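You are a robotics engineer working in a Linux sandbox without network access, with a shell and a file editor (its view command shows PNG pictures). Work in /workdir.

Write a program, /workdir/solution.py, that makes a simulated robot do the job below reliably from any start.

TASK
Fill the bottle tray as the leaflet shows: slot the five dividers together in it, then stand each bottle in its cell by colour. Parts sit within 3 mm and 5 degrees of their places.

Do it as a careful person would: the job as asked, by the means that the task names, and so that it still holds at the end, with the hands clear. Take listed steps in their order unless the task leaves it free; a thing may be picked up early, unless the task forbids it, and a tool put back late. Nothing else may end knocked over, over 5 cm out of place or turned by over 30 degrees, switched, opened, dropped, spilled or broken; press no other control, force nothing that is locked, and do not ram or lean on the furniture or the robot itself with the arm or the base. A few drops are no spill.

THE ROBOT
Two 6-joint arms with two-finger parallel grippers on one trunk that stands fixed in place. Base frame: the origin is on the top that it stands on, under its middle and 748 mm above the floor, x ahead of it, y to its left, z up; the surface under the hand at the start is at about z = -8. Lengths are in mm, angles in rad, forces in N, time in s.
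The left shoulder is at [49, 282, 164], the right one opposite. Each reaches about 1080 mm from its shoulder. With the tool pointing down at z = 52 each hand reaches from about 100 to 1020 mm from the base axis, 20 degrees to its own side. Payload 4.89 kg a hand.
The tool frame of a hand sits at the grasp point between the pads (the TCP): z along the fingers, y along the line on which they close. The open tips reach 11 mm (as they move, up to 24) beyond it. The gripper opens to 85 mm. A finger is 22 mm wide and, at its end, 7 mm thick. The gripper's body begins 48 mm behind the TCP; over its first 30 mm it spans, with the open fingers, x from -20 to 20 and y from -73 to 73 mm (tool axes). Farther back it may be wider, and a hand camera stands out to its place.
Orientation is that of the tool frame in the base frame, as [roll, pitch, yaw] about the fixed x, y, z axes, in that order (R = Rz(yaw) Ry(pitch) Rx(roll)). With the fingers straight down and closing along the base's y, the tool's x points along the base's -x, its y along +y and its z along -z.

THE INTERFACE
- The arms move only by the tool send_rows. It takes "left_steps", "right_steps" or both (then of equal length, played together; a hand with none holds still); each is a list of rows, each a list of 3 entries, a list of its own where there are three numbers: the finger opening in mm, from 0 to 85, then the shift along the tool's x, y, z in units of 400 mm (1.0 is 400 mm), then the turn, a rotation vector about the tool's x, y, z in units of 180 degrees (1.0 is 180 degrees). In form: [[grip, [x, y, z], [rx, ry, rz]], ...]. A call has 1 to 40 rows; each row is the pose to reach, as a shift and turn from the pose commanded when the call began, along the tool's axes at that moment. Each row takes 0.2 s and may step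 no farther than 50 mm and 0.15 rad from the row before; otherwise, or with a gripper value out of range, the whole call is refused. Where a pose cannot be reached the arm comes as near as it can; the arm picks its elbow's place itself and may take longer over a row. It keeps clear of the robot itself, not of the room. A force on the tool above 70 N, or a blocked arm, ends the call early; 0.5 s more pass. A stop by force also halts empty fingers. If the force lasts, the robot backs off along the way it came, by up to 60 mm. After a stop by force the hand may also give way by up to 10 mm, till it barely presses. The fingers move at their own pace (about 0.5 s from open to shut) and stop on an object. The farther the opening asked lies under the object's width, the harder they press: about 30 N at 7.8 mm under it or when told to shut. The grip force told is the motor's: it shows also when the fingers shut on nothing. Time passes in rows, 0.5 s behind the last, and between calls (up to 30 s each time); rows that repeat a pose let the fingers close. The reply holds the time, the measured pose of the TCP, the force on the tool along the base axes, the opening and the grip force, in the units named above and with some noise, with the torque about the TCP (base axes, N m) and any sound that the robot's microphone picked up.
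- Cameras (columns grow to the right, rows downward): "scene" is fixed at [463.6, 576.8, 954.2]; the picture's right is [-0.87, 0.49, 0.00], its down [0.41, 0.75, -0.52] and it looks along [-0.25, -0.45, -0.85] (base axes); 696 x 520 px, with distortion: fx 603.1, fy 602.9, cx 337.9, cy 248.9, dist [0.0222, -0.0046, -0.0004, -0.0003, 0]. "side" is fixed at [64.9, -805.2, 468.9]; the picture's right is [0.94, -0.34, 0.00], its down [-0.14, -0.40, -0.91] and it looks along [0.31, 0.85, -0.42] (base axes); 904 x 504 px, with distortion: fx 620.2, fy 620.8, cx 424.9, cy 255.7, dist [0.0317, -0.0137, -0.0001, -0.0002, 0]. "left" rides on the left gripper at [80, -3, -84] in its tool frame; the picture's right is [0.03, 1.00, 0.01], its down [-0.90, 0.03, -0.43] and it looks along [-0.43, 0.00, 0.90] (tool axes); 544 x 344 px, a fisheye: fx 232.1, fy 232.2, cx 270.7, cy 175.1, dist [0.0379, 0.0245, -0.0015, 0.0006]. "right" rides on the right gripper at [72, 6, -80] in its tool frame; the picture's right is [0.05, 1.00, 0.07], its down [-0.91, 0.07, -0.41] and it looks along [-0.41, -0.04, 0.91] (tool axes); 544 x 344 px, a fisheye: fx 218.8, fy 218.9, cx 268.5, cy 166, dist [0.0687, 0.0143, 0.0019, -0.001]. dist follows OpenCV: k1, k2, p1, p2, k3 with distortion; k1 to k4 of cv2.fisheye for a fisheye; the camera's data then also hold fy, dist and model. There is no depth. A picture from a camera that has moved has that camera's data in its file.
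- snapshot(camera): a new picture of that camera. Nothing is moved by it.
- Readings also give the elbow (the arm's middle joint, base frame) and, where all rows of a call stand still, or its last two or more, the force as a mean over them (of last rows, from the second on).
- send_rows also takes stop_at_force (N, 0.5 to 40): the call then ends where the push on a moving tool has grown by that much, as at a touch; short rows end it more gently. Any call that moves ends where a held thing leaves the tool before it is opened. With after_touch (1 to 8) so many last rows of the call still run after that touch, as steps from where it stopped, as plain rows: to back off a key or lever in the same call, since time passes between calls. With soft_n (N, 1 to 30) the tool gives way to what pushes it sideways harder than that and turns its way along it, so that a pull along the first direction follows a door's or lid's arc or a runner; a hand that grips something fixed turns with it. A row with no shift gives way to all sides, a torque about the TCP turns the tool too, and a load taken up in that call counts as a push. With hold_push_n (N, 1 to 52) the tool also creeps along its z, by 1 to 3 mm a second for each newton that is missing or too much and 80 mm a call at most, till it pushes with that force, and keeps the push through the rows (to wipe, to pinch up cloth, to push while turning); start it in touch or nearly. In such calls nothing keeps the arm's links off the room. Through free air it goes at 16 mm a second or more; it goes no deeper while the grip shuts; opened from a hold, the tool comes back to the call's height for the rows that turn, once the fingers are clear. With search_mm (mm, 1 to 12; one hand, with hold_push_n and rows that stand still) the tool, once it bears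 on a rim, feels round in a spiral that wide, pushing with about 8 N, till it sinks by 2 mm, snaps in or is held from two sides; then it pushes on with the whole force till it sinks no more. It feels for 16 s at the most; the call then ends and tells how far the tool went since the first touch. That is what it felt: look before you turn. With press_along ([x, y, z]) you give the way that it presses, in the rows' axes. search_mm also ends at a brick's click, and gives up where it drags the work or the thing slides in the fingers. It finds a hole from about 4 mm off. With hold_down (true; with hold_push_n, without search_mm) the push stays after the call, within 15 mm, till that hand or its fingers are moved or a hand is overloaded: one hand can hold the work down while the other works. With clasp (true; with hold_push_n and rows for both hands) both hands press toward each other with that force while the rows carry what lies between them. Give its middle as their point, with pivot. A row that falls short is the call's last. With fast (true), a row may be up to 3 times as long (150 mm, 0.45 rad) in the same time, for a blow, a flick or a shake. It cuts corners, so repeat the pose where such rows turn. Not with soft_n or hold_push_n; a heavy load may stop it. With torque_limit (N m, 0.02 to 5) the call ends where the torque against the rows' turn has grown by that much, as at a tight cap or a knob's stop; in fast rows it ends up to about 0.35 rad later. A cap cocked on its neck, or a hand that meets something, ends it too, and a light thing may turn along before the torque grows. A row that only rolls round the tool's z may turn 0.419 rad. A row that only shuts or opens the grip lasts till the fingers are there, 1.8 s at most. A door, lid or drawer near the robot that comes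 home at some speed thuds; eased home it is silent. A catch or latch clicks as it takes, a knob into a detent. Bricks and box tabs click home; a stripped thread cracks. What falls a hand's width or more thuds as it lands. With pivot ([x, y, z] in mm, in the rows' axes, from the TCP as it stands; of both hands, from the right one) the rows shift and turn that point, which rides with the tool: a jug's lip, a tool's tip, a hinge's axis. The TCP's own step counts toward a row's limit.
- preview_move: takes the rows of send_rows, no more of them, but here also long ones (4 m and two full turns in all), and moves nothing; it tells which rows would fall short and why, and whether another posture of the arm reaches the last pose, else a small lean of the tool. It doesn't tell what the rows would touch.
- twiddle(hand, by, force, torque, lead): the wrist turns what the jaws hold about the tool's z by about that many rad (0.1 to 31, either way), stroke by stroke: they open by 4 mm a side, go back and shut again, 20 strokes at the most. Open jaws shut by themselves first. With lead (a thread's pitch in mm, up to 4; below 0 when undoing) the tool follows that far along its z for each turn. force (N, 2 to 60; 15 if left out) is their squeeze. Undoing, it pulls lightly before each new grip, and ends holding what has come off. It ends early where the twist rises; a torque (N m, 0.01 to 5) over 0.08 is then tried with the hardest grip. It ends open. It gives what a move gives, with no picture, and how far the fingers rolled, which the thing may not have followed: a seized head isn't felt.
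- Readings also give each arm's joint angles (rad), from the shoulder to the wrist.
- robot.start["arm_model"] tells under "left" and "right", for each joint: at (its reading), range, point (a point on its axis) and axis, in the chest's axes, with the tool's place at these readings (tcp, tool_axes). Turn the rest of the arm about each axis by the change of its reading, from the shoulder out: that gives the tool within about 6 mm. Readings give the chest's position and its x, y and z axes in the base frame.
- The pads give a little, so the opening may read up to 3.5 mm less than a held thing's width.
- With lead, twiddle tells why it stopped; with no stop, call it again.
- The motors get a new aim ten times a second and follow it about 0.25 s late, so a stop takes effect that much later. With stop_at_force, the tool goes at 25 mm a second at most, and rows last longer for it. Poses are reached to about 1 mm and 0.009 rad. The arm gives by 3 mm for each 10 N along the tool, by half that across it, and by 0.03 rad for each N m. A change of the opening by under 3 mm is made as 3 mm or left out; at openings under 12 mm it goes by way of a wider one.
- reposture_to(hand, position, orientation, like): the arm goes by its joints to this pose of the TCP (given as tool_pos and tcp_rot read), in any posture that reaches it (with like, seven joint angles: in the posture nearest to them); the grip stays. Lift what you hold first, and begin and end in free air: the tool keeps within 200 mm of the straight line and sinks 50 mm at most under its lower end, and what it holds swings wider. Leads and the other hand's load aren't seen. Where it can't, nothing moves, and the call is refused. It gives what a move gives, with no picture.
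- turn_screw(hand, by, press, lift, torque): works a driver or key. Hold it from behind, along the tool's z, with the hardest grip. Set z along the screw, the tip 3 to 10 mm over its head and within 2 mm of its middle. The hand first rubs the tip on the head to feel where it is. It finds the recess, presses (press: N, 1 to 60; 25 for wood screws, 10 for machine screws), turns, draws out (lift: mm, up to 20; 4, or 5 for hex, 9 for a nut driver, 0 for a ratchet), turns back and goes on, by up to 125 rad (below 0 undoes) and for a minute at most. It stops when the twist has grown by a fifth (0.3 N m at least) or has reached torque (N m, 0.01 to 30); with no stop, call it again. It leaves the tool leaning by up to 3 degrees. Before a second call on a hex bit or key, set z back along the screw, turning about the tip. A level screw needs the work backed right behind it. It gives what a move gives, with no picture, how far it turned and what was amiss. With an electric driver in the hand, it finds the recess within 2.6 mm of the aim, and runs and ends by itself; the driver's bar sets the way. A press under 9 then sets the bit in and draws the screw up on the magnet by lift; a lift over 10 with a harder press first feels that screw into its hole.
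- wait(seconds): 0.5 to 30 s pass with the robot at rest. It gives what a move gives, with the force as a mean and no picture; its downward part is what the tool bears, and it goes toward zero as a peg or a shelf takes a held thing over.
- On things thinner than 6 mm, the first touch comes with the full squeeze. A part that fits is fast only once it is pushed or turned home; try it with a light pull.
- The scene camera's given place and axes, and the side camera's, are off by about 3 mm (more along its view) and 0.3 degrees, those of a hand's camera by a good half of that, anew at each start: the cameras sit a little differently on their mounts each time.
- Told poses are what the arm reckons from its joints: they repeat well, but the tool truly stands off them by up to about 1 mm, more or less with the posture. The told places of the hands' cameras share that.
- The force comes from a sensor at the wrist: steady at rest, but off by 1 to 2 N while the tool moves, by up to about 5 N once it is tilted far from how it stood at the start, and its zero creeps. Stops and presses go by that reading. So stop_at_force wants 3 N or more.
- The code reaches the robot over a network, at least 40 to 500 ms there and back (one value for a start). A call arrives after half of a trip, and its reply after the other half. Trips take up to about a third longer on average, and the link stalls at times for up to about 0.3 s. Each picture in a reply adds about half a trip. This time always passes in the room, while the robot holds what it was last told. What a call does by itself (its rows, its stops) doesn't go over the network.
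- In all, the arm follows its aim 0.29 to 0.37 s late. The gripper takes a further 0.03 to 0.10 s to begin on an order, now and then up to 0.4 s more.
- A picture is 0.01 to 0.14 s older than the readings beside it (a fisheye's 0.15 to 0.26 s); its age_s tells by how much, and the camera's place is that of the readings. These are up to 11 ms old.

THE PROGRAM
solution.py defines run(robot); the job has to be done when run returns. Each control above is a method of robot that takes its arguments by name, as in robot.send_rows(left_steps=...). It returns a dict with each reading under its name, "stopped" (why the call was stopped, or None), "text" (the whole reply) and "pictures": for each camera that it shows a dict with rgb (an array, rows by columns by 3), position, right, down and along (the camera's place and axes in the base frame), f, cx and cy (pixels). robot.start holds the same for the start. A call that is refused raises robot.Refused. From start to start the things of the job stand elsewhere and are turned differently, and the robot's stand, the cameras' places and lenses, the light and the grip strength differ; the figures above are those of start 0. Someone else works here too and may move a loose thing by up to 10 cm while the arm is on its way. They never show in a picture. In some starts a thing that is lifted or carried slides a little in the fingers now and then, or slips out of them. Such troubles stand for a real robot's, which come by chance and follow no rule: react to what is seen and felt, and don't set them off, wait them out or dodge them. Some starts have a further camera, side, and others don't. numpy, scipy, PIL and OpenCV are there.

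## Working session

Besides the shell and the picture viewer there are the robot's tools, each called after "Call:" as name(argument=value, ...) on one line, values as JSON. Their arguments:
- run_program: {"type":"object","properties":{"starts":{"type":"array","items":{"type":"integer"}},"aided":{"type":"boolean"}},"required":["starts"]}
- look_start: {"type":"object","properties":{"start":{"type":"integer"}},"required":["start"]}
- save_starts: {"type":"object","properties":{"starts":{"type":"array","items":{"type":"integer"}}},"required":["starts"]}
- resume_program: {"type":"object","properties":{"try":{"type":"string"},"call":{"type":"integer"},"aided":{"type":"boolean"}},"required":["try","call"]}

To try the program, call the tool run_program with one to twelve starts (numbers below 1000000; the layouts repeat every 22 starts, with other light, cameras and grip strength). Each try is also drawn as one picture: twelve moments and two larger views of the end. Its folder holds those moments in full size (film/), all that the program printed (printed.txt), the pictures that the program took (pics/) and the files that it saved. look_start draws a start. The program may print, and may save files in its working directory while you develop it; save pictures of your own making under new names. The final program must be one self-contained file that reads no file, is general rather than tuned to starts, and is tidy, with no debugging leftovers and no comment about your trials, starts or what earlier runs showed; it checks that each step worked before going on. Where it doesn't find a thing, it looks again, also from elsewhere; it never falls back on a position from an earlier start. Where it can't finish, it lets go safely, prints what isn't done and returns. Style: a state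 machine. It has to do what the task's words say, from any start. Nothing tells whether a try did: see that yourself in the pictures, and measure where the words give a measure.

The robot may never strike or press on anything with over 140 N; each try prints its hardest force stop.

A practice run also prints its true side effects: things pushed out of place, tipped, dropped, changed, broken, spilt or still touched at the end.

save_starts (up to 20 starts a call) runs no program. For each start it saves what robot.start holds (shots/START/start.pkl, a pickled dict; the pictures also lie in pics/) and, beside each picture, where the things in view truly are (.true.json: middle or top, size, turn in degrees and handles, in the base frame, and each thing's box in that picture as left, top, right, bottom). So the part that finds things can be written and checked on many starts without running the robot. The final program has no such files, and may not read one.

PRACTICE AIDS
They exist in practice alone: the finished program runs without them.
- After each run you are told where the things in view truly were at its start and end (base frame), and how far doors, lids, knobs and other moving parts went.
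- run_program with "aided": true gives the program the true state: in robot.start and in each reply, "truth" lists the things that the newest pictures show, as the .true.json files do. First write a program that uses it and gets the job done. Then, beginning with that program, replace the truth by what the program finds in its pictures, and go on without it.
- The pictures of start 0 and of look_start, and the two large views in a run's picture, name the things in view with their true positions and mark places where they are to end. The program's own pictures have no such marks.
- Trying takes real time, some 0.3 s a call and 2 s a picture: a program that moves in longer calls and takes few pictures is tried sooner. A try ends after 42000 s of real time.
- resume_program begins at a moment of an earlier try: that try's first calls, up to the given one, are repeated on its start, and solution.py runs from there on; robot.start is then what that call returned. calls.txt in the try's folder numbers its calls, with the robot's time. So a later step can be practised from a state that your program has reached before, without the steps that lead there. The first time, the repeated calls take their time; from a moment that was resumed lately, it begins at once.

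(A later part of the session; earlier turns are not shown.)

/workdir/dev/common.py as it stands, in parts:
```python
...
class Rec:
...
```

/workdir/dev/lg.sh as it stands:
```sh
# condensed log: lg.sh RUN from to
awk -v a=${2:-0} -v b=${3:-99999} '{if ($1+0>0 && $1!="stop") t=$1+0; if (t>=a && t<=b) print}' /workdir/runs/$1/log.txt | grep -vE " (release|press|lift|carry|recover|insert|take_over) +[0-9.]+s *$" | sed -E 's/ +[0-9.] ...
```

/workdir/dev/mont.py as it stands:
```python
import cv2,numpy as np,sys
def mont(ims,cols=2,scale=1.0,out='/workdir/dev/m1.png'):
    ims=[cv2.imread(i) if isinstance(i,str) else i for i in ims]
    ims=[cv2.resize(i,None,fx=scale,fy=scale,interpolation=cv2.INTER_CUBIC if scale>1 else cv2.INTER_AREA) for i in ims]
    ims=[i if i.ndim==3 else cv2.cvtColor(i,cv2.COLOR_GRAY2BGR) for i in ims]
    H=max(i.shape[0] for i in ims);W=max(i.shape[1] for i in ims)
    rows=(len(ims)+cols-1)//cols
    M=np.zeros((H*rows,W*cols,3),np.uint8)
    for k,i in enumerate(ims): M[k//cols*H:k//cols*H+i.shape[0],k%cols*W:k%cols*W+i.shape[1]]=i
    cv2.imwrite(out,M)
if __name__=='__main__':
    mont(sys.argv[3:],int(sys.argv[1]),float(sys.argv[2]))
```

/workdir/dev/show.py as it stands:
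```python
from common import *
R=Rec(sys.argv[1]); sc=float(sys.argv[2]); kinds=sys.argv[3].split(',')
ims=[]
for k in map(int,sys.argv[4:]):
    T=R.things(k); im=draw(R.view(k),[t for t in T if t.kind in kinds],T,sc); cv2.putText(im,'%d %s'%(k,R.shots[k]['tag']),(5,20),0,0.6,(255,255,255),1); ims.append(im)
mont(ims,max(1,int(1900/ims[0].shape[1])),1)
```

Call:
run_program(starts=[14,17,20,24,26,37], aided=true)

```text
start 14: the program ran to its end; ended at 220 s after 140 calls; force stops 0; side effects: none; picture: runs/020_start14/film.png
truly, at the start (base frame, mm): bottle tray middle [219.0, 51.0, 21.0], turned 169.0 degrees; long divider middle [371.0, 375.0, 33.0], turned -7.0 degrees; short divider middle [380.0, 446.0, 41.0], turned 173.0 degrees; short divider middle [375.0, 410.0, 41.0], turned 173.0 degrees; short divider middle [366.0, 339.0, 41.0], turned 173.0 degrees; short divider middle [362.0, 303.0, 41.0], turned 173.0 degrees; floor polish bottle middle [558.0, -171.0, 50.0], turned -122.0 degrees; floor polish bottle middle [449.0, -207.0, 50.0], turned -169.0 degrees; lemon oil bottle middle [428.0, -83.0, 50.0], turned -9.0 degrees; lemon oil bottle middle [272.0, -204.0, 50.0], turned 21.0 degrees; pine wash bottle middle [417.0, -344.0, 50.0], turned -70.0 degrees; pine wash bottle middle [326.0, -142.0, 50.0], turned 176.0 degrees; rinse aid bottle middle [180.0, -135.0, 50.0], turned 56.0 degrees; rinse aid bottle middle [354.0, -352.0, 50.0], turned 9.0 degrees; silver dip bottle middle [385.0, -127.0, 50.0], turned -1.0 degrees; silver dip bottle middle [272.0, -380.0, 50.0], turned -77.0 degrees
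truly, at the end (base frame, mm): bottle tray middle [219.0, 52.0, 21.0], turned 169.0 degrees; long divider middle [220.0, 52.0, 29.0], turned -11.0 degrees; short divider middle [380.0, 446.0, 41.0], turned 173.0 degrees; short divider middle [375.0, 410.0, 41.0], turned 173.0 degrees; short divider middle [366.0, 339.0, 41.0], turned 173.0 degrees; short divider middle [362.0, 303.0, 41.0], turned 173.0 degrees; floor polish bottle middle [558.0, -171.0, 50.0], turned -122.0 degrees; floor polish bottle middle [449.0, -207.0, 50.0], turned -169.0 degrees; lemon oil bottle middle [428.0, -83.0, 50.0], turned -9.0 degrees; lemon oil bottle middle [272.0, -204.0, 50.0], turned 21.0 degrees; pine wash bottle middle [417.0, -344.0, 50.0], turned -70.0 degrees; pine wash bottle middle [326.0, -142.0, 50.0], turned 176.0 degrees; rinse aid bottle middle [180.0, -135.0, 50.0], turned 56.0 degrees; rinse aid bottle middle [354.0, -352.0, 50.0], turned 9.0 degrees; silver dip bottle middle [385.0, -127.0, 50.0], turned -1.0 degrees; silver dip bottle middle [272.0, -380.0, 50.0], turned -77.0 degrees
carry: INJECTED: the held thing left the tool
Not in place: short divider, short divider, short divider, short divider, red bottle, yellow bottle, green bottle, blue bottle, white bottle, red bottle, yellow bottle, green bottle, blue bottle, white bottle

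start 17: the program ran to its end; ended at 275 s after 184 calls; force stops 0; side effects: none; picture: runs/020_start17/film.png
truly, at the start (base frame, mm): bottle tray middle [322.0, 47.0, 22.0], turned -69.0 degrees; long divider middle [414.0, 309.0, 34.0], turned -36.0 degrees; short divider middle [454.0, 370.0, 42.0], turned 144.0 degrees; short divider middle [432.0, 341.0, 42.0], turned 144.0 degrees; short divider middle [390.0, 282.0, 42.0], turned 144.0 degrees; short divider middle [369.0, 253.0, 42.0], turned 144.0 degrees; floor polish bottle middle [497.0, -307.0, 51.0], turned -5.0 degrees; floor polish bottle middle [386.0, -178.0, 51.0], turned 88.0 degrees; lemon oil bottle middle [574.0, -200.0, 51.0], turned -154.0 degrees; lemon oil bottle middle [171.0, -290.0, 51.0], turned -66.0 degrees; pine wash bottle middle [464.0, -120.0, 51.0], turned -173.0 degrees; pine wash bottle middle [238.0, -123.0, 51.0], turned 165.0 degrees; rinse aid bottle middle [129.0, -77.0, 51.0], turned 93.0 degrees; rinse aid bottle middle [262.0, -389.0, 51.0], turned -127.0 degrees; silver dip bottle middle [437.0, -258.0, 51.0], turned 37.0 degrees; silver dip bottle middle [261.0, -241.0, 51.0], turned -21.0 degrees
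truly, at the end (base frame, mm): bottle tray middle [322.0, 46.0, 22.0], turned -69.0 degrees; long divider middle [323.0, 46.0, 30.0], turned 111.0 degrees; short divider middle [455.0, 376.0, 42.0], turned 144.0 degrees; short divider middle [433.0, 347.0, 42.0], turned 144.0 degrees; short divider middle [391.0, 289.0, 42.0], turned 144.0 degrees; short divider middle [369.0, 260.0, 42.0], turned 144.0 degrees; floor polish bottle middle [497.0, -307.0, 51.0], turned -5.0 degrees; floor polish bottle middle [386.0, -178.0, 51.0], turned 88.0 degrees; lemon oil bottle middle [574.0, -200.0, 51.0], turned -154.0 degrees; lemon oil bottle middle [171.0, -290.0, 51.0], turned -66.0 degrees; pine wash bottle middle [464.0, -120.0, 51.0], turned -173.0 degrees; pine wash bottle middle [238.0, -123.0, 51.0], turned 165.0 degrees; rinse aid bottle middle [129.0, -77.0, 51.0], turned 93.0 degrees; rinse aid bottle middle [262.0, -389.0, 51.0], turned -127.0 degrees; silver dip bottle middle [437.0, -258.0, 51.0], turned 37.0 degrees; silver dip bottle middle [261.0, -241.0, 51.0], turned -21.0 degrees
carry: INJECTED: the held thing left the tool
grasp: the fingers did not shut on the part as they should
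Not in place: short divider, short divider, short divider, short divider, red bottle, yellow bottle, green bottle, blue bottle, white bottle, red bottle, yellow bottle, green bottle, blue bottle, white bottle

start 20: the program ran to its end; ended at 205 s after 140 calls; force stops 0; side effects: none; picture: runs/020_start20/film.png
truly, at the start (base frame, mm): bottle tray middle [337.0, -18.0, 15.0], turned -89.0 degrees; long divider middle [306.0, 262.0, 27.0], turned 12.0 degrees; short divider middle [290.0, 332.0, 35.0], turned -168.0 degrees; short divider middle [298.0, 297.0, 35.0], turned -167.0 degrees; short divider middle [313.0, 227.0, 35.0], turned -168.0 degrees; short divider middle [321.0, 192.0, 35.0], turned -168.0 degrees; floor polish bottle middle [474.0, -275.0, 44.0], turned -26.0 degrees; floor polish bottle middle [398.0, -222.0, 44.0], turned -179.0 degrees; lemon oil bottle middle [314.0, -224.0, 44.0], turned -21.0 degrees; lemon oil bottle middle [476.0, -178.0, 44.0], turned 68.0 degrees; pine wash bottle middle [237.0, -393.0, 44.0], turned 116.0 degrees; pine wash bottle middle [195.0, -165.0, 44.0], turned 146.0 degrees; rinse aid bottle middle [293.0, -308.0, 44.0], turned -60.0 degrees; rinse aid bottle middle [364.0, -402.0, 44.0], turned -77.0 degrees; silver dip bottle middle [215.0, -320.0, 44.0], turned 27.0 degrees; silver dip bottle middle [222.0, -67.0, 44.0], turned 6.0 degrees
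truly, at the end (base frame, mm): bottle tray middle [337.0, -18.0, 15.0], turned -90.0 degrees; long divider middle [337.0, -17.0, 23.0], turned 90.0 degrees; short divider middle [291.0, 333.0, 35.0], turned -168.0 degrees; short divider middle [298.0, 297.0, 35.0], turned -167.0 degrees; short divider middle [313.0, 227.0, 35.0], turned -168.0 degrees; short divider middle [320.0, 194.0, 35.0], turned -168.0 degrees; floor polish bottle middle [474.0, -275.0, 44.0], turned -26.0 degrees; floor polish bottle middle [398.0, -222.0, 44.0], turned -179.0 degrees; lemon oil bottle middle [314.0, -224.0, 44.0], turned -21.0 degrees; lemon oil bottle middle [476.0, -178.0, 44.0], turned 68.0 degrees; pine wash bottle middle [237.0, -393.0, 44.0], turned 116.0 degrees; pine wash bottle middle [195.0, -165.0, 44.0], turned 146.0 degrees; rinse aid bottle middle [293.0, -308.0, 44.0], turned -60.0 degrees; rinse aid bottle middle [364.0, -402.0, 44.0], turned -77.0 degrees; silver dip bottle middle [215.0, -320.0, 44.0], turned 27.0 degrees; silver dip bottle middle [222.0, -67.0, 44.0], turned 6.0 degrees
carry: INJECTED: the held thing left the tool
Not in place: short divider, short divider, short divider, short divider, red bottle, yellow bottle, green bottle, blue bottle, white bottle, red bottle, yellow bottle, green bottle, blue bottle, white bottle

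start 24: the program ran to its end; ended at 2164 s after 986 calls; force stops 2, the hardest at 85 N; side effects: none; picture: runs/020_start24/film.png
truly, at the start (base frame, mm): bottle tray middle [290.0, 118.0, 22.0], turned 21.0 degrees; long divider middle [431.0, 359.0, 34.0], turned -31.0 degrees; short divider middle [486.0, 410.0, 42.0], turned 149.0 degrees; short divider middle [468.0, 379.0, 42.0], turned -31.0 degrees; short divider middle [431.0, 317.0, 42.0], turned 149.0 degrees; short divider middle [413.0, 286.0, 42.0], turned 150.0 degrees; floor polish bottle middle [477.0, -196.0, 51.0], turned -38.0 degrees; floor polish bottle middle [147.0, -305.0, 51.0], turned -131.0 degrees; lemon oil bottle middle [291.0, -44.0, 51.0], turned -113.0 degrees; lemon oil bottle middle [483.0, 25.0, 51.0], turned 97.0 degrees; pine wash bottle middle [202.0, -281.0, 51.0], turned 74.0 degrees; pine wash bottle middle [147.0, -138.0, 51.0], turned -16.0 degrees; rinse aid bottle middle [235.0, -174.0, 51.0], turned -62.0 degrees; rinse aid bottle middle [492.0, -95.0, 51.0], turned 10.0 degrees; silver dip bottle middle [342.0, -222.0, 51.0], turned 97.0 degrees; silver dip bottle middle [418.0, -270.0, 51.0], turned 25.0 degrees
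truly, at the end (base frame, mm): bottle tray middle [446.0, 198.0, 22.0], turned 3.0 degrees; long divider middle [487.0, 204.0, 30.0], turned -2.0 degrees; short divider middle [488.0, 430.0, 42.0], turned 150.0 degrees; short divider middle [471.0, 402.0, 42.0], turned -30.0 degrees; short divider middle [434.0, 337.0, 42.0], turned 150.0 degrees; short divider middle [416.0, 306.0, 42.0], turned 151.0 degrees; floor polish bottle middle [477.0, -196.0, 51.0], turned -38.0 degrees; floor polish bottle middle [147.0, -305.0, 51.0], turned -131.0 degrees; lemon oil bottle middle [291.0, -44.0, 51.0], turned -113.0 degrees; lemon oil bottle middle [483.0, 25.0, 51.0], turned 97.0 degrees; pine wash bottle middle [202.0, -281.0, 51.0], turned 74.0 degrees; pine wash bottle middle [147.0, -138.0, 51.0], turned -16.0 degrees; rinse aid bottle middle [235.0, -174.0, 51.0], turned -62.0 degrees; rinse aid bottle middle [492.0, -95.0, 51.0], turned 10.0 degrees; silver dip bottle middle [342.0, -222.0, 51.0], turned 97.0 degrees; silver dip bottle middle [418.0, -270.0, 51.0], turned 25.0 degrees
carry: INJECTED: the held thing left the tool
drag: no grip could take the long divider as it lay
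drag: no grip could take the long divider as it lay
drag: no grip could take the long divider as it lay
drag: no grip could take the long divider as it lay
drag: no grip could take the long divider as it lay
drag: no grip could take the long divider as it lay
drag: no grip could take the long divider as it lay
drag: no grip could take the long divider as it lay
drag: no grip could take the long divider as it lay
drag: no grip could take the long divider as it lay
drag: no grip could take the long divider as it lay
drag: no grip could take the long divider as it lay
drag: no grip could take the long divider as it lay
drag: no grip could take the long divider as it lay
drag: no grip could take the long divider as it lay
drag: no grip could take the long divider as it lay
drag: no grip could take the long divider as it lay
drag: no grip could take the long divider as it lay
drag: no grip could take the long divider as it lay
drag: no grip could take the long divider as it lay
drag: no grip could take the long divider as it lay
drag: no grip could take the long divider as it lay
drag: no grip could take the long divider as it lay
Not in place: long divider, short divider, short divider, short divider, short divider, red bottle, yellow bottle, green bottle, blue bottle, white bottle, red bottle, yellow bottle, green bottle, blue bottle, white bottle

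start 26: the program ran to its end; ended at 331 s after 183 calls; force stops 2, the hardest at 70 N; side effects: none; picture: runs/020_start26/film.png
truly, at the start (base frame, mm): bottle tray middle [280.0, 155.0, 15.0], turned 154.0 degrees; long divider middle [313.0, 385.0, 27.0], turned -22.0 degrees; short divider middle [340.0, 451.0, 35.0], turned 158.0 degrees; short divider middle [327.0, 418.0, 35.0], turned 158.0 degrees; short divider middle [300.0, 351.0, 35.0], turned 158.0 degrees; short divider middle [286.0, 318.0, 35.0], turned -21.0 degrees; floor polish bottle middle [368.0, -230.0, 44.0], turned -10.0 degrees; floor polish bottle middle [216.0, 28.0, 44.0], turned 61.0 degrees; lemon oil bottle middle [193.0, -46.0, 44.0], turned -103.0 degrees; lemon oil bottle middle [443.0, 29.0, 44.0], turned -154.0 degrees; pine wash bottle middle [421.0, -72.0, 44.0], turned 1.0 degrees; pine wash bottle middle [52.0, -165.0, 44.0], turned 133.0 degrees; rinse aid bottle middle [171.0, -291.0, 44.0], turned -66.0 degrees; rinse aid bottle middle [189.0, -149.0, 44.0], turned -11.0 degrees; silver dip bottle middle [321.0, -30.0, 44.0], turned 9.0 degrees; silver dip bottle middle [368.0, -155.0, 44.0], turned 134.0 degrees
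truly, at the end (base frame, mm): bottle tray middle [269.0, 128.0, 15.0], turned 154.0 degrees; long divider middle [268.0, 128.0, 23.0], turned -26.0 degrees; short divider middle [340.0, 451.0, 35.0], turned 158.0 degrees; short divider middle [327.0, 418.0, 35.0], turned 158.0 degrees; short divider middle [300.0, 351.0, 35.0], turned 158.0 degrees; short divider middle [287.0, 320.0, 35.0], turned -22.0 degrees; floor polish bottle middle [368.0, -230.0, 44.0], turned -10.0 degrees; floor polish bottle middle [216.0, 28.0, 44.0], turned 61.0 degrees; lemon oil bottle middle [193.0, -46.0, 44.0], turned -103.0 degrees; lemon oil bottle middle [443.0, 29.0, 44.0], turned -154.0 degrees; pine wash bottle middle [421.0, -72.0, 44.0], turned 1.0 degrees; pine wash bottle middle [52.0, -165.0, 44.0], turned 133.0 degrees; rinse aid bottle middle [171.0, -291.0, 44.0], turned -66.0 degrees; rinse aid bottle middle [189.0, -149.0, 44.0], turned -11.0 degrees; silver dip bottle middle [321.0, -30.0, 44.0], turned 9.0 degrees; silver dip bottle middle [368.0, -155.0, 44.0], turned 134.0 degrees
carry: INJECTED: the held thing left the tool
lift: stopped in row 6 (left hand): the held thing left the tool; the commanded pose is now the measured one
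Not in place: short divider, short divider, short divider, short divider, red bottle, yellow bottle, green bottle, blue bottle, white bottle, red bottle, yellow bottle, green bottle, blue bottle, white bottle

start 37: the program ran to its end; ended at 171 s after 107 calls; force stops 0; side effects: none; picture: runs/020_start37/film.png
truly, at the start (base frame, mm): bottle tray middle [294.0, 60.0, 19.0], turned -105.0 degrees; long divider middle [348.0, 299.0, 31.0], turned 2.0 degrees; short divider middle [345.0, 371.0, 39.0], turned -178.0 degrees; short divider middle [347.0, 335.0, 39.0], turned -178.0 degrees; short divider middle [350.0, 263.0, 39.0], turned -178.0 degrees; short divider middle [351.0, 227.0, 39.0], turned -178.0 degrees; floor polish bottle middle [258.0, -134.0, 48.0], turned 21.0 degrees; floor polish bottle middle [124.0, -211.0, 48.0], turned -144.0 degrees; lemon oil bottle middle [452.0, -168.0, 48.0], turned 176.0 degrees; lemon oil bottle middle [466.0, -275.0, 48.0], turned 132.0 degrees; pine wash bottle middle [112.0, -29.0, 48.0], turned 90.0 degrees; pine wash bottle middle [270.0, -263.0, 48.0], turned -23.0 degrees; rinse aid bottle middle [387.0, -247.0, 48.0], turned 18.0 degrees; rinse aid bottle middle [198.0, -223.0, 48.0], turned 8.0 degrees; silver dip bottle middle [266.0, -333.0, 48.0], turned 44.0 degrees; silver dip bottle middle [392.0, -27.0, 48.0], turned 11.0 degrees
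truly, at the end (base frame, mm): bottle tray middle [294.0, 60.0, 19.0], turned -105.0 degrees; long divider middle [295.0, 60.0, 27.0], turned -105.0 degrees; short divider middle [345.0, 371.0, 39.0], turned -178.0 degrees; short divider middle [347.0, 335.0, 39.0], turned -178.0 degrees; short divider middle [350.0, 263.0, 39.0], turned -178.0 degrees; short divider middle [351.0, 227.0, 39.0], turned -178.0 degrees; floor polish bottle middle [258.0, -134.0, 48.0], turned 21.0 degrees; floor polish bottle middle [124.0, -211.0, 48.0], turned -144.0 degrees; lemon oil bottle middle [452.0, -168.0, 48.0], turned 176.0 degrees; lemon oil bottle middle [466.0, -275.0, 48.0], turned 132.0 degrees; pine wash bottle middle [112.0, -29.0, 48.0], turned 90.0 degrees; pine wash bottle middle [270.0, -263.0, 48.0], turned -23.0 degrees; rinse aid bottle middle [387.0, -247.0, 48.0], turned 18.0 degrees; rinse aid bottle middle [198.0, -223.0, 48.0], turned 8.0 degrees; silver dip bottle middle [266.0, -333.0, 48.0], turned 44.0 degrees; silver dip bottle middle [392.0, -27.0, 48.0], turned 11.0 degrees
align: the tray is not to be seen
align: the tray is not to be seen
Not in place: short divider, short divider, short divider, short divider, red bottle, yellow bottle, green bottle, blue bottle, white bottle, red bottle, yellow bottle, green bottle, blue bottle, white bottle
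```

```bash
cd /workdir/dev; grep -E "align|survey|calib|review|check" /workdir/runs/020_start37/log.txt | cut -c1-220; echo; sh lg.sh 020_start26 80 400 | grep -vE "search|examine.*''" | cut -c1-150; echo; sh lg.sh 020_start24 80 420 | grep -vE "search|examine.*''" | cut -c1-150;  python show.py 020_start37 1.15 tray 17 18 19 20 22 23
```

```text
   27   0 survey    49.3s table -7.7 tray err[ 0.2 -0.6 -3.7] tilt 0.0/0 0.69/0.73/2627 0.98/1.00/2620 missing [] leaflet True []
   70   9 calibrate 27.1s table -2.7 tray err[ 0.5 -0.2  1.3] tilt 0.0/0 0.97/0.94/4521 missing [] leaflet True [('red bottle', array([ 258.2, -135.2,   44.3]), 'err[ 0.2 -1.2 -3.7] tilt 0.0/0'), ('blue bottle', array([ 
   95  16 align      3.5s  n4 W | tray err[ 0.5 -0.2  1.3]  0.58/0.79/493 0.85/0.67/566
  112  18 review    18.4s 
  124  21 align      3.8s  n4 W | tray err[ 0.1 -0.1  1.3]  0.57/0.78/491 0.80/0.67/566
  141  23 review    17.2s 
  156  26 align      4.4s err[ 0.5 -0.5  1.9] tilt 0.3/0 0.83/0.66/312 d[ 0.1 -0.4  0.3  0.1  0.2 -0. ] n6 W | tray err[0.4 0.1 1.3]  0.66/0.88/380 1.00/0.99/379
  168  30 check      1.8s  | tray err[ 0.6 -0.2  1.3]  1.00/1.00/294 off [-0.1  0.6] 0.84/1.00/183 true err[-0.4 -0.2  1.3] tilt 0.0/0

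 85 9 calibrate miss [] []
 85 15 choose long at [313.4 384.9 24.3] by left w4 p[ 0. 46.] dir[ 0. -0. -1.] cost 2.0 
 90 15 approach err[ 0.4 -0.2 -2.7] tilt 0.0/0 0.98/0.90/172 d[ 0. 0.1 0. 0. 0. -0. ]
 99 16 grasp 
 stop left [280. 155.5 137.4] F [ 0. -0.2 -0.1] w 0.0 INJECTED: the held thing left the tool [] short 0.0
 156 21 examine miss [] [('long', ([289.1, 221.5, 16.1]), 'err[ 0.1 0.5 -1.9] tilt 17.1/17')]
 156 26 choose long at [289.1 221.5 16.1] by left w4 p[48. 46.] dir[ 0. -0. -1.] cost 49.0 skew0.60 
 177 26 approach err[ 0.1 0.9 -0.4] tilt 16.7/17 0.98/0.94/127 d[-0.2 0.7 1.3 -0.3 0.1 -0. ]
 stop left [237.5 225.1 47.8] F [0.8 1.4 0. ] w 29.2 the force [] short 3.9
 stop left [236.2 224.2 48.8] F [0.9 1.5 0.3] w 17.9 the force [] short 1.1
 189 27 grasp 
 stop left [208.5 166.2 66.4] F [1.1 1.6 0.1] w 0.0 the held t [] short -21.3
 242 32 examine miss [] [('long', ([316. , 268.2, 8.2]), 'err[-0. -0.8 -0.8] tilt 128.2/124')]
 242 37 choose long at [316. 268.2 8.2] by left w4 p[108. 12.] dir[-0. 0. 1.] cost 45.8 RELAY 
 255 37 approach err[-1.6 -4.6 -2.9] tilt 128.1/124 0.88/0.04/67 d[-0.7 0.8 4.5 -0.1 -0.3 0.3]
 261 38 grasp 
 276 38 hand_over long at [340. 2.4 249. ] by right w4 p[ 0. 46.] dir[ 0.7 -0. -0.7] cost 16.0 err[ 0. -2.6 7. ] tilt 112.0/113 0.97/0.92/142 d[ 1.8 0
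 286 40 grasp 
 311 40 show err[ 4.1 -0.7 -5.9] tilt 1.4/1 0.98/1.00/101 d[3.3 0.2 2.6 1.1 5. 0. ]
 313 42 align err[ 4.1 -1.7 -5.6] tilt 0.2/2 0.92/0.93/101 d[-0. -0.3 -0. -0.1 0. -0.1] n6 - 
 stop right [253.3 136.7 50.2] F [-2.5 2.1 -0.6] w 4.0 the forc [] short 3.5
 328 46 check off [-1.1 -0.6] 1.00/1.00/93 true err[ 2.9 -1.3 -2.6] tilt 0.0/0
 331 47 finish 

 91 10 calibrate miss [] []
 91 16 choose long at [431.2 358.8 31.8] by left w4 p[ 0. 46.] dir[ 0. -0. -1.] cost 2.5 
 97 16 approach err[-0.5 0.2 -2.2] tilt 0.0/0 0.98/0.85/173 d[ 0.8 0. -0. 0. -0. -0. ]
 107 17 grasp 
 stop left [290.6 117.3 143. ] F [-0.5 0.3 0.9] w 0.0 INJECTED: the held thing left the tool [] short -0.9
 172 23 examine miss [] [('long', ([319.3, 123.8, 25.7]), 'err[ 0.3 -0.2 -3.3] tilt 91.2/91')]
 172 28 choose 
 stop left [261.8 107.7 45.3] F [-0.7 -0.1 3.2] w 0.0 the force [] short 20.4
 stop left [222.7 97.6 37. ] F [0.3 0.3 2.6] w 0.0 [] short -8.3
 201 28 drag 
 251 34 examine miss [] [('long', ([318.2, 123.4, 25.7]), 'err[ 0.2 -0.6 -3.3] tilt 91.6/91')]
 251 39 choose 
 stop left [336.3 130.9 61.4] F [ 1. -1.1 2.2] w 0.0 the force [] short 21.7
 stop left [374.1 140.5 62.5] F [-2.5 -1.4 7.6] w 0.0 [] short 1.1
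 281 39 drag 
 342 45 examine miss [] [('long', ([349.8, 126.5, 26.1]), 'err[-0.2 0.5 -2.9] tilt 90.9/91')]
 342 50 choose 
 stop left [365.1 140.8 61.5] F [-0.1 -1.3 0.9] w 0.0 the force [] short 21.5
 stop left [398.9 161. 62.4] F [-2.5 -1.1 7.7] w 0.0 [] short 0.9
 374 50 drag 
```

View /workdir/dev/m1.png

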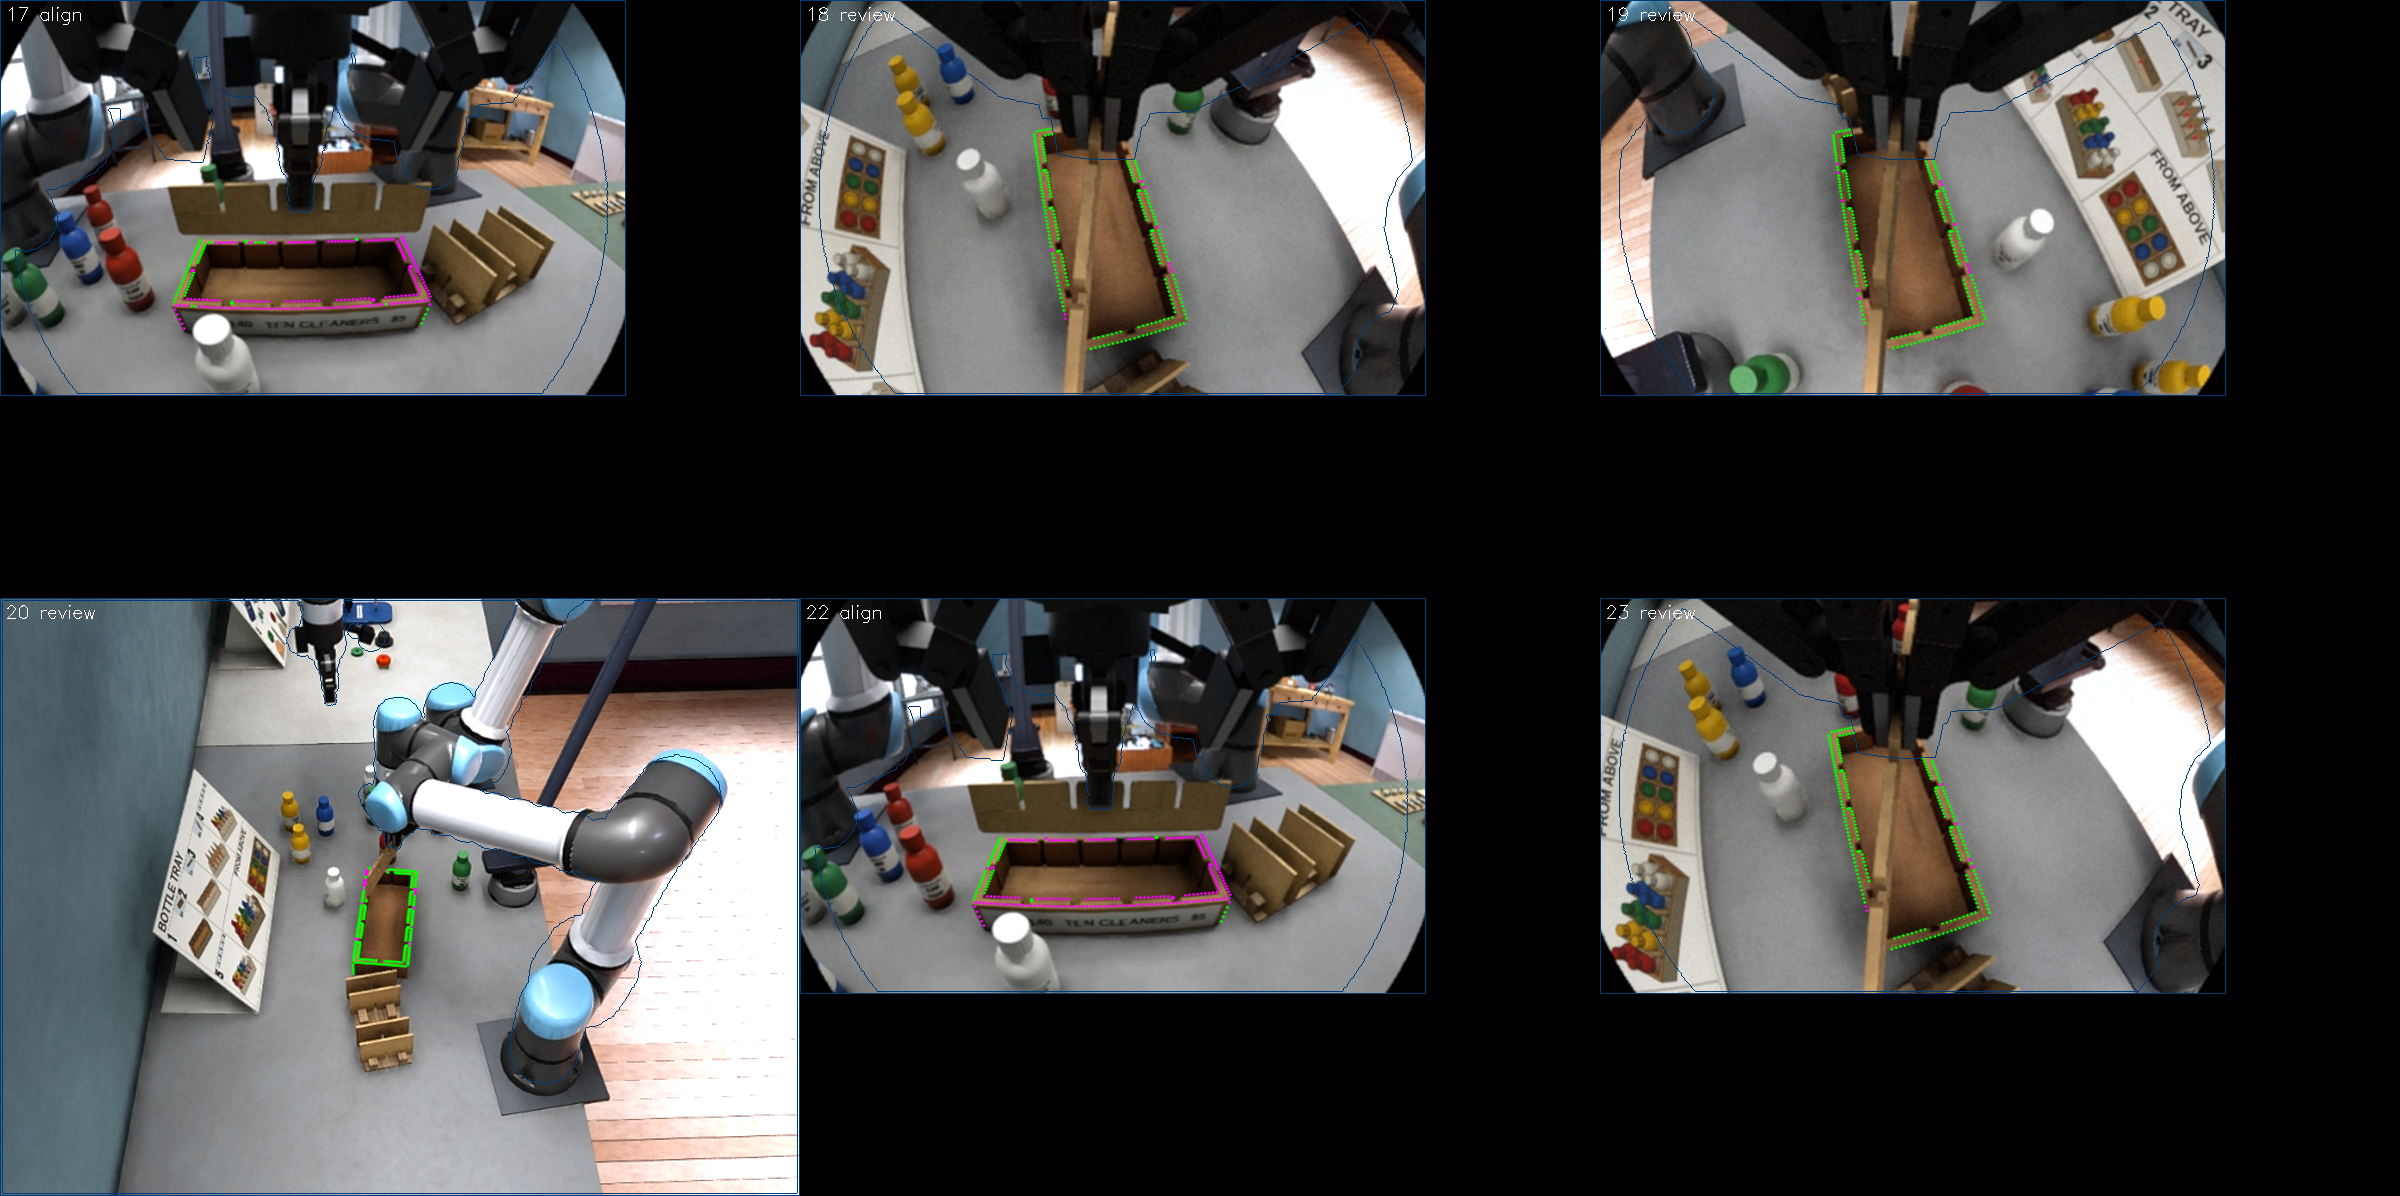

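```bash
cd /workdir/dev; grep -hE "^ +[0-9]+ +[0-9]+ (survey|calibrate)" /workdir/runs/0{11,12,13,17,18,19,20}_*/log.txt | sed -E 's/.*(survey|calibrate).*err\[ *([-0-9.]+) +([-0-9.]+) +([-0-9.]+) *\] tilt [^ ]+ (.*) missing.*/\4 \5/' | awk '{split($NF,a,"/"); printf "%s(%s)%s", $1, a[1], (NR%2?" -> ":(NR%8?" | ":"\n"))}'; echo; python - <<'E'
from common import *
R=Rec('020_start37'); print({k:(m[:3],np.degrees(m[3:])) for k,m in R.shots[10]['mounts'].items()}); print({k:(m[:3],np.degrees(m[3:])) for k,m in R.shots[17]['mounts'].items()})
print([(k,s['cam'],s['tag']) for k,s in enumerate(R.shots[:18])])
E
```

```text
-2.9(0.97) -> -0.1(0.97) | -0.6(0.97) -> 1.6(0.97) | -1.8(0.98) -> -0.9(0.98) | -1.1(0.98) -> -0.7(0.98)
0.3(0.98) -> -0.9(0.98) | -4.5(0.99) -> -2.8(0.98) | -3.8(0.98) -> -2.3(0.97) | -1.9(0.97) -> -3.7(0.98)
-4.8(0.97) -> 1.6(0.98) | -1.3(0.96) -> -0.2(0.97) | -1.2(0.99) -> -0.(0.98) | 0.9(0.96) -> 0.2(0.97)
-2.3(0.97) -> -2.7(0.98) | -0.1(0.97) -> 0.1(0.98) | -2.2(0.97) -> -3.1(0.98) | -0.8(0.98) -> -1.3(0.98)
-0.8(0.97) -> -2.3(0.98) | -1.3(0.98) -> -1.(0.98) | -3.9(0.97) -> 0.8(0.97) | -2.6(0.98) -> -2.7(0.98)
1.1(0.96) -> 1.7(0.97) | -1.9(0.97) -> -1.5(0.97) | -2.2(0.97) -> -2.2(0.98) | -0.6(0.98) -> -1.1(0.98)
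-2.5(0.96) -> -0.1(0.97) | -3.3(0.97) -> -0.5(0.98) | -1.5(0.97) -> -1.3(0.98) | -3.9(0.98) -> -2.8(0.99)
-1.7(0.96) -> -1.5(0.97) | -2.2(0.97) -> -2.8(0.98) | -1.5(0.97) -> -2.(0.98) | -3.7(0.93) -> -2.9(0.94)
2.3(0.98) -> 3.(0.99) | 0.5(0.97) -> -1.5(0.98) | -0.(0.95) -> -2.7(0.96) | -2.4(0.98) -> -2.1(0.98)
-1.4(0.98) -> -1.(0.98) | -4.9(0.98) -> -1.8(0.98) | -2.4(0.97) -> -0.5(0.97) | -2.7(0.98) -> -0.4(0.98)
-1.7(0.96) -> -0.9(0.97) | 2.4(0.98) -> 4.6(0.98) | -2.1(0.96) -> -2.4(0.97) | 0.3(0.96) -> -1.5(0.97)
-2.(0.98) -> -0.7(0.98) | -5.3(0.99) -> -2.4(0.98) | -2.2(0.96) -> -3.(0.96) | -2.7(0.91) -> -2.6(0.94)
-3.7(0.98) -> 1.3(0.97) | 
{'scene': (array([0.26, 0.22, 1.02]), array([-0.1 ,  0.02, -0.1 ])), 'right': (array([-0.18, -0.15,  2.51]), array([-0.12,  0.07,  0.09])), 'left': (array([-2.01,  0.6 , -1.16]), array([ 0.27, -0.11,  0.33]))}
{'scene': (array([ 0.36,  0.12, -0.04]), array([-0.02,  0.01, -0.16])), 'right': (array([-3.48,  1.01, -1.37]), array([-0.25,  0.41,  0.17])), 'left': (array([-2.69, -0.12, -6.37]), array([-0.08, -0.  ,  0.27]))}
[(0, 'left', 'survey'), (1, 'left', 'survey'), (2, 'left', 'survey'), (3, 'left', 'survey'), (4, 'right', 'survey'), (5, 'right', 'survey'), (6, 'right', 'survey'), (7, 'right', 'survey'), (8, 'scene', 'survey'), (9, 'right', 'calibrate'), (10, 'right', 'calibrate'), (11, 'right', 'calibrate'), (12, 'left', 'calibrate'), (13, 'left', 'calibrate'), (14, 'left', 'calibrate'), (15, 'left', 'approach'), (16, 'left', 'align'), (17, 'right', 'align')]
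```

```bash
cd /workdir; wc -l dev/parts/*.py dev/debug.py; cat dev/build.sh; cat dev/debug.py
```

```text
   165 dev/parts/00_head.py
    91 dev/parts/10_arm.py
   195 dev/parts/20_plan.py
   152 dev/parts/30_view.py
   271 dev/parts/40_fit.py
   123 dev/parts/50_find.py
   197 dev/parts/55_fallen.py
   233 dev/parts/60_bench.py
   154 dev/parts/70_hands.py
   247 dev/parts/75_grips.py
   438 dev/parts/80_job.py
    81 dev/debug.py
  2347 total
cd /workdir; if [ "$1" = final ]; then cat dev/parts/*.py > solution.py; else cat dev/parts/*.py dev/debug.py > solution.py; fi; python -c "import solution" && wc -l solution.py


# ======================= development wrapper (not part of the final program)
import pickle, time, traceback
np.set_printoptions(precision=1, suppress=True, linewidth=200)
TRUE_NAME = {'floor polish bottle': 'red bottle', 'lemon oil bottle': 'yellow bottle', 'pine wash bottle': 'green bottle', 'rinse aid bottle': 'blue bottle', 'silver dip bottle': 'white bottle'}
INJECT = [dict(long=1.0, rows=(5, 18), until=1)]
LOG = open('log.txt', 'w')
def log(*a): print(*a, file=LOG, flush=True)
def run(robot):
    if int(abs(robot.start['left_tool_pos'][0]) * 10) % 2: robot.start['pictures'].pop('side', None); log('no side camera')
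    job = Job(robot); hands, bench = job.hands, job.bench; shots = []; cur = {'state': '', 'truth': [], 'fits': []}
    def picture(camera):
        rep = robot.snapshot(camera=camera); p = rep['pictures'][camera]; cur['truth'] = (cur['truth'] if cur.get('t') == hands.reading['time_s'] else []) + (rep.get('truth') or []); cur['t'] = hands.reading['time_s']
        q = dict(p); q['rgb'] = cv2.imencode('.png', p['rgb'])[1]
        shots.append(dict(cam=camera, tag=cur['state'], pic=q, at={h: hands.at(h) for h in HANDS}, width={h: hands.width(h) for h in HANDS}, truth=rep.get('truth'),
                          things=[(t.kind, t.at.copy(), t.colour) for t in bench.things()], table=bench.table, mounts={k: m.copy() for k, m in bench.mounts.items()},
                          placed=[bool(p.part) for p in bench.places], focus=job.focus, part=job.move and (job.move.part.kind, job.move.part.colour),
                          load={h: l and l.at.copy() for h, l in hands.load.items()}))
        return p
    hands.picture = picture
    fit_init = Fit.__init__
    def logged(self, *a, **k):
        fit_init(self, *a, **k); cur['fits'].append(self)
    Fit.__init__ = logged
    follow = hands.follow
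    def follow_logged(hand, way, **k):
        s = follow(hand, way, **k)
        snd = [l for l in hands.reading['text'].split('\n') if 'sound' in l.lower() or 'heard' in l.lower()]
        if s or snd or 'hold_push_n' in k or job.move and job.move.grip.slack and cur['state'] in ('grasp', 'lift') and hands.opening[hand] == 0: log('      stop', hand, hands.at(hand)[:3, 3], 'F', hands.force(hand), 'w', hands.width(hand), (s or '')[:40], snd + [l[50:] for l in hands.reading['text'].split('\n') if 'out of reach' in l], 'short %.1f' % (hands.at(hand)[2, 3] - way[-1][2, 3]))
        return s
    hands.follow = follow_logged
    reaches = hands.reaches
    def reaches_logged(hand, way):
        ok = reaches(hand, way)
        if not ok: log('      stop PREVIEW', hand, way[0][:3, 3], way[-1][:3, 3], len(way), robot.preview_move(**hands.rows(hand, np.array(way)[:40], True))['text'][:200])
        return ok
    hands.reaches = reaches_logged
    rng = np.random.default_rng(int(abs(robot.start['right_tool_pos'][0] + robot.start['pictures']['left']['f']) * 100)); send = robot.send_rows; inj = {'load': None, 'left': None, 'n': 0}
    odds = INJECT[rng.integers(len(INJECT))] if INJECT and robot.start['left_tool_pos'][1] < 700 else dict(until=5); log('inject', odds)
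    class Proxy:
        def __getattr__(self, n): return getattr(robot, n)
        def send_rows(self, **k):
            m = job.move; key = m and m.hand + '_steps'
            if m and hands.load[m.hand] and key in k and cur['state'] in ('grasp', 'lift', 'carry'):
                if inj['load'] is not hands.load[m.hand]:
                    inj['load'] = hands.load[m.hand]; inj['left'] = int(rng.integers(*odds.get('rows', (2, 14)))) if rng.random() < odds.get(m.part.kind, 0) and inj['n'] < odds.get('most', 99) and cur['state'] != 'carry' and bench.rests(m.part) else None
                if inj['left'] is not None:
                    rows = k[key]; n = inj['left']; inj['left'] -= len(rows)
                    if n < len(rows):
                        inj['left'] = None; inj['n'] += 1; rows = rows[:n] + [[m.grip.width + 14] + r[1:] for r in (rows[n:] + rows[-1:] * 3)[:3]]
                        send(**{key: rows}); rep = send(**{key: [[0.0, [0, 0, 0], [0, 0, 0]]]}); rep['stopped'] = 'INJECTED: the held thing left the tool'; return rep
            return send(**k)
    hands.robot = Proxy()
    hands.robot.Refused = robot.Refused
    def err(t):
        name = 'bottle tray' if t.kind == 'tray' else t.name
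        c = [x for x in cur['truth'] if TRUE_NAME.get(x['name'], x['name']) == name]
        if not c: return ''
        x = min(c[::-1], key=lambda x: np.linalg.norm(t.middle - x['centre']))
        return 'err%s tilt %.1f/%s' % (t.middle - x['centre'], np.degrees(t.tilt), x.get('tilt'))
    state = job.survey
    try:
        while state:
            name = cur['state'] = state.__name__; cur['fits'] = []; cur['truth'] = []; t0 = time.time(); n0 = len(shots)
            state = job.step(state); m = job.move; out = ''
            own = [f for f in cur['fits'] if m and (f.thing is m.part or f.thing.at is m.part.at)]; tf = [f for f in cur['fits'] if f.thing.kind == 'tray']
            fs = lambda F: ' '.join('%.2f/%.2f/%d' % (f.support, f.end_support, f.count) for f in F[-2:])
            if name in ('survey', 'calibrate', 'search', 'inspect', 'examine') and bench.tray: out = 'table %.1f tray %s %s missing %s leaflet %s %s' % (bench.table, err(bench.tray), fs(tf), [s for s in STOCK if bench.missing(*s)], bench.knows_cells(), [(p.name, p.middle, err(p)) for p in bench.loose if not bench.rests(p)]) + (' leads %s' % [l.middle for l in job.leads] if job.leads else '')
            if name in ('choose', 'hand_over') and m: out = '%s at %s by %s w%d p%s dir%s cost %.1f %s%s ' % (m.part.name, m.part.middle, m.hand, m.grip.width, m.grip.point[::2], m.grip.tool[:3, 2], m.cost, 'RELAY' * (m.end_spin is None) + 'skew%.2f' % (m.grip.slack / 22) * bool(m.grip.slack), 'ENGAGED' * int(m.engaged))
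            if name in ('approach', 'align', 'hand_over', 'show') and own: out += '%s %s d%s' % (err(m.part), fs(own), own[-1].state[:6] * [1, 1, 1, 57, 57, 57])
            if name == 'align' and m: out += ' n%d %s' % (len(cur['fits']), 'W' if m.watched else '-')
            if name in ('align', 'check') and tf: out += ' | tray %s %s' % (err(bench.tray).split('tilt')[0], fs(tf))
            if name == 'check' and own: out += ' off %s %s true %s' % (own[-1].state[:2], fs(own), err(m.part))
            if odds.get('until') and sum(bool(p.part) for p in bench.places) >= odds['until'] and name == 'check': state = job.finish
            log('%5.0f %3d %-9s %4.1fs %s' % (hands.reading['time_s'], n0, name, time.time() - t0, out))
    except Exception:
        log(traceback.format_exc()); print(traceback.format_exc()[-600:])
    finally:
        Fit.__init__ = fit_init
        pickle.dump(dict(shots=shots, start={k: v for k, v in robot.start.items() if k != 'pictures'}), open('shots.pkl', 'wb'))
```

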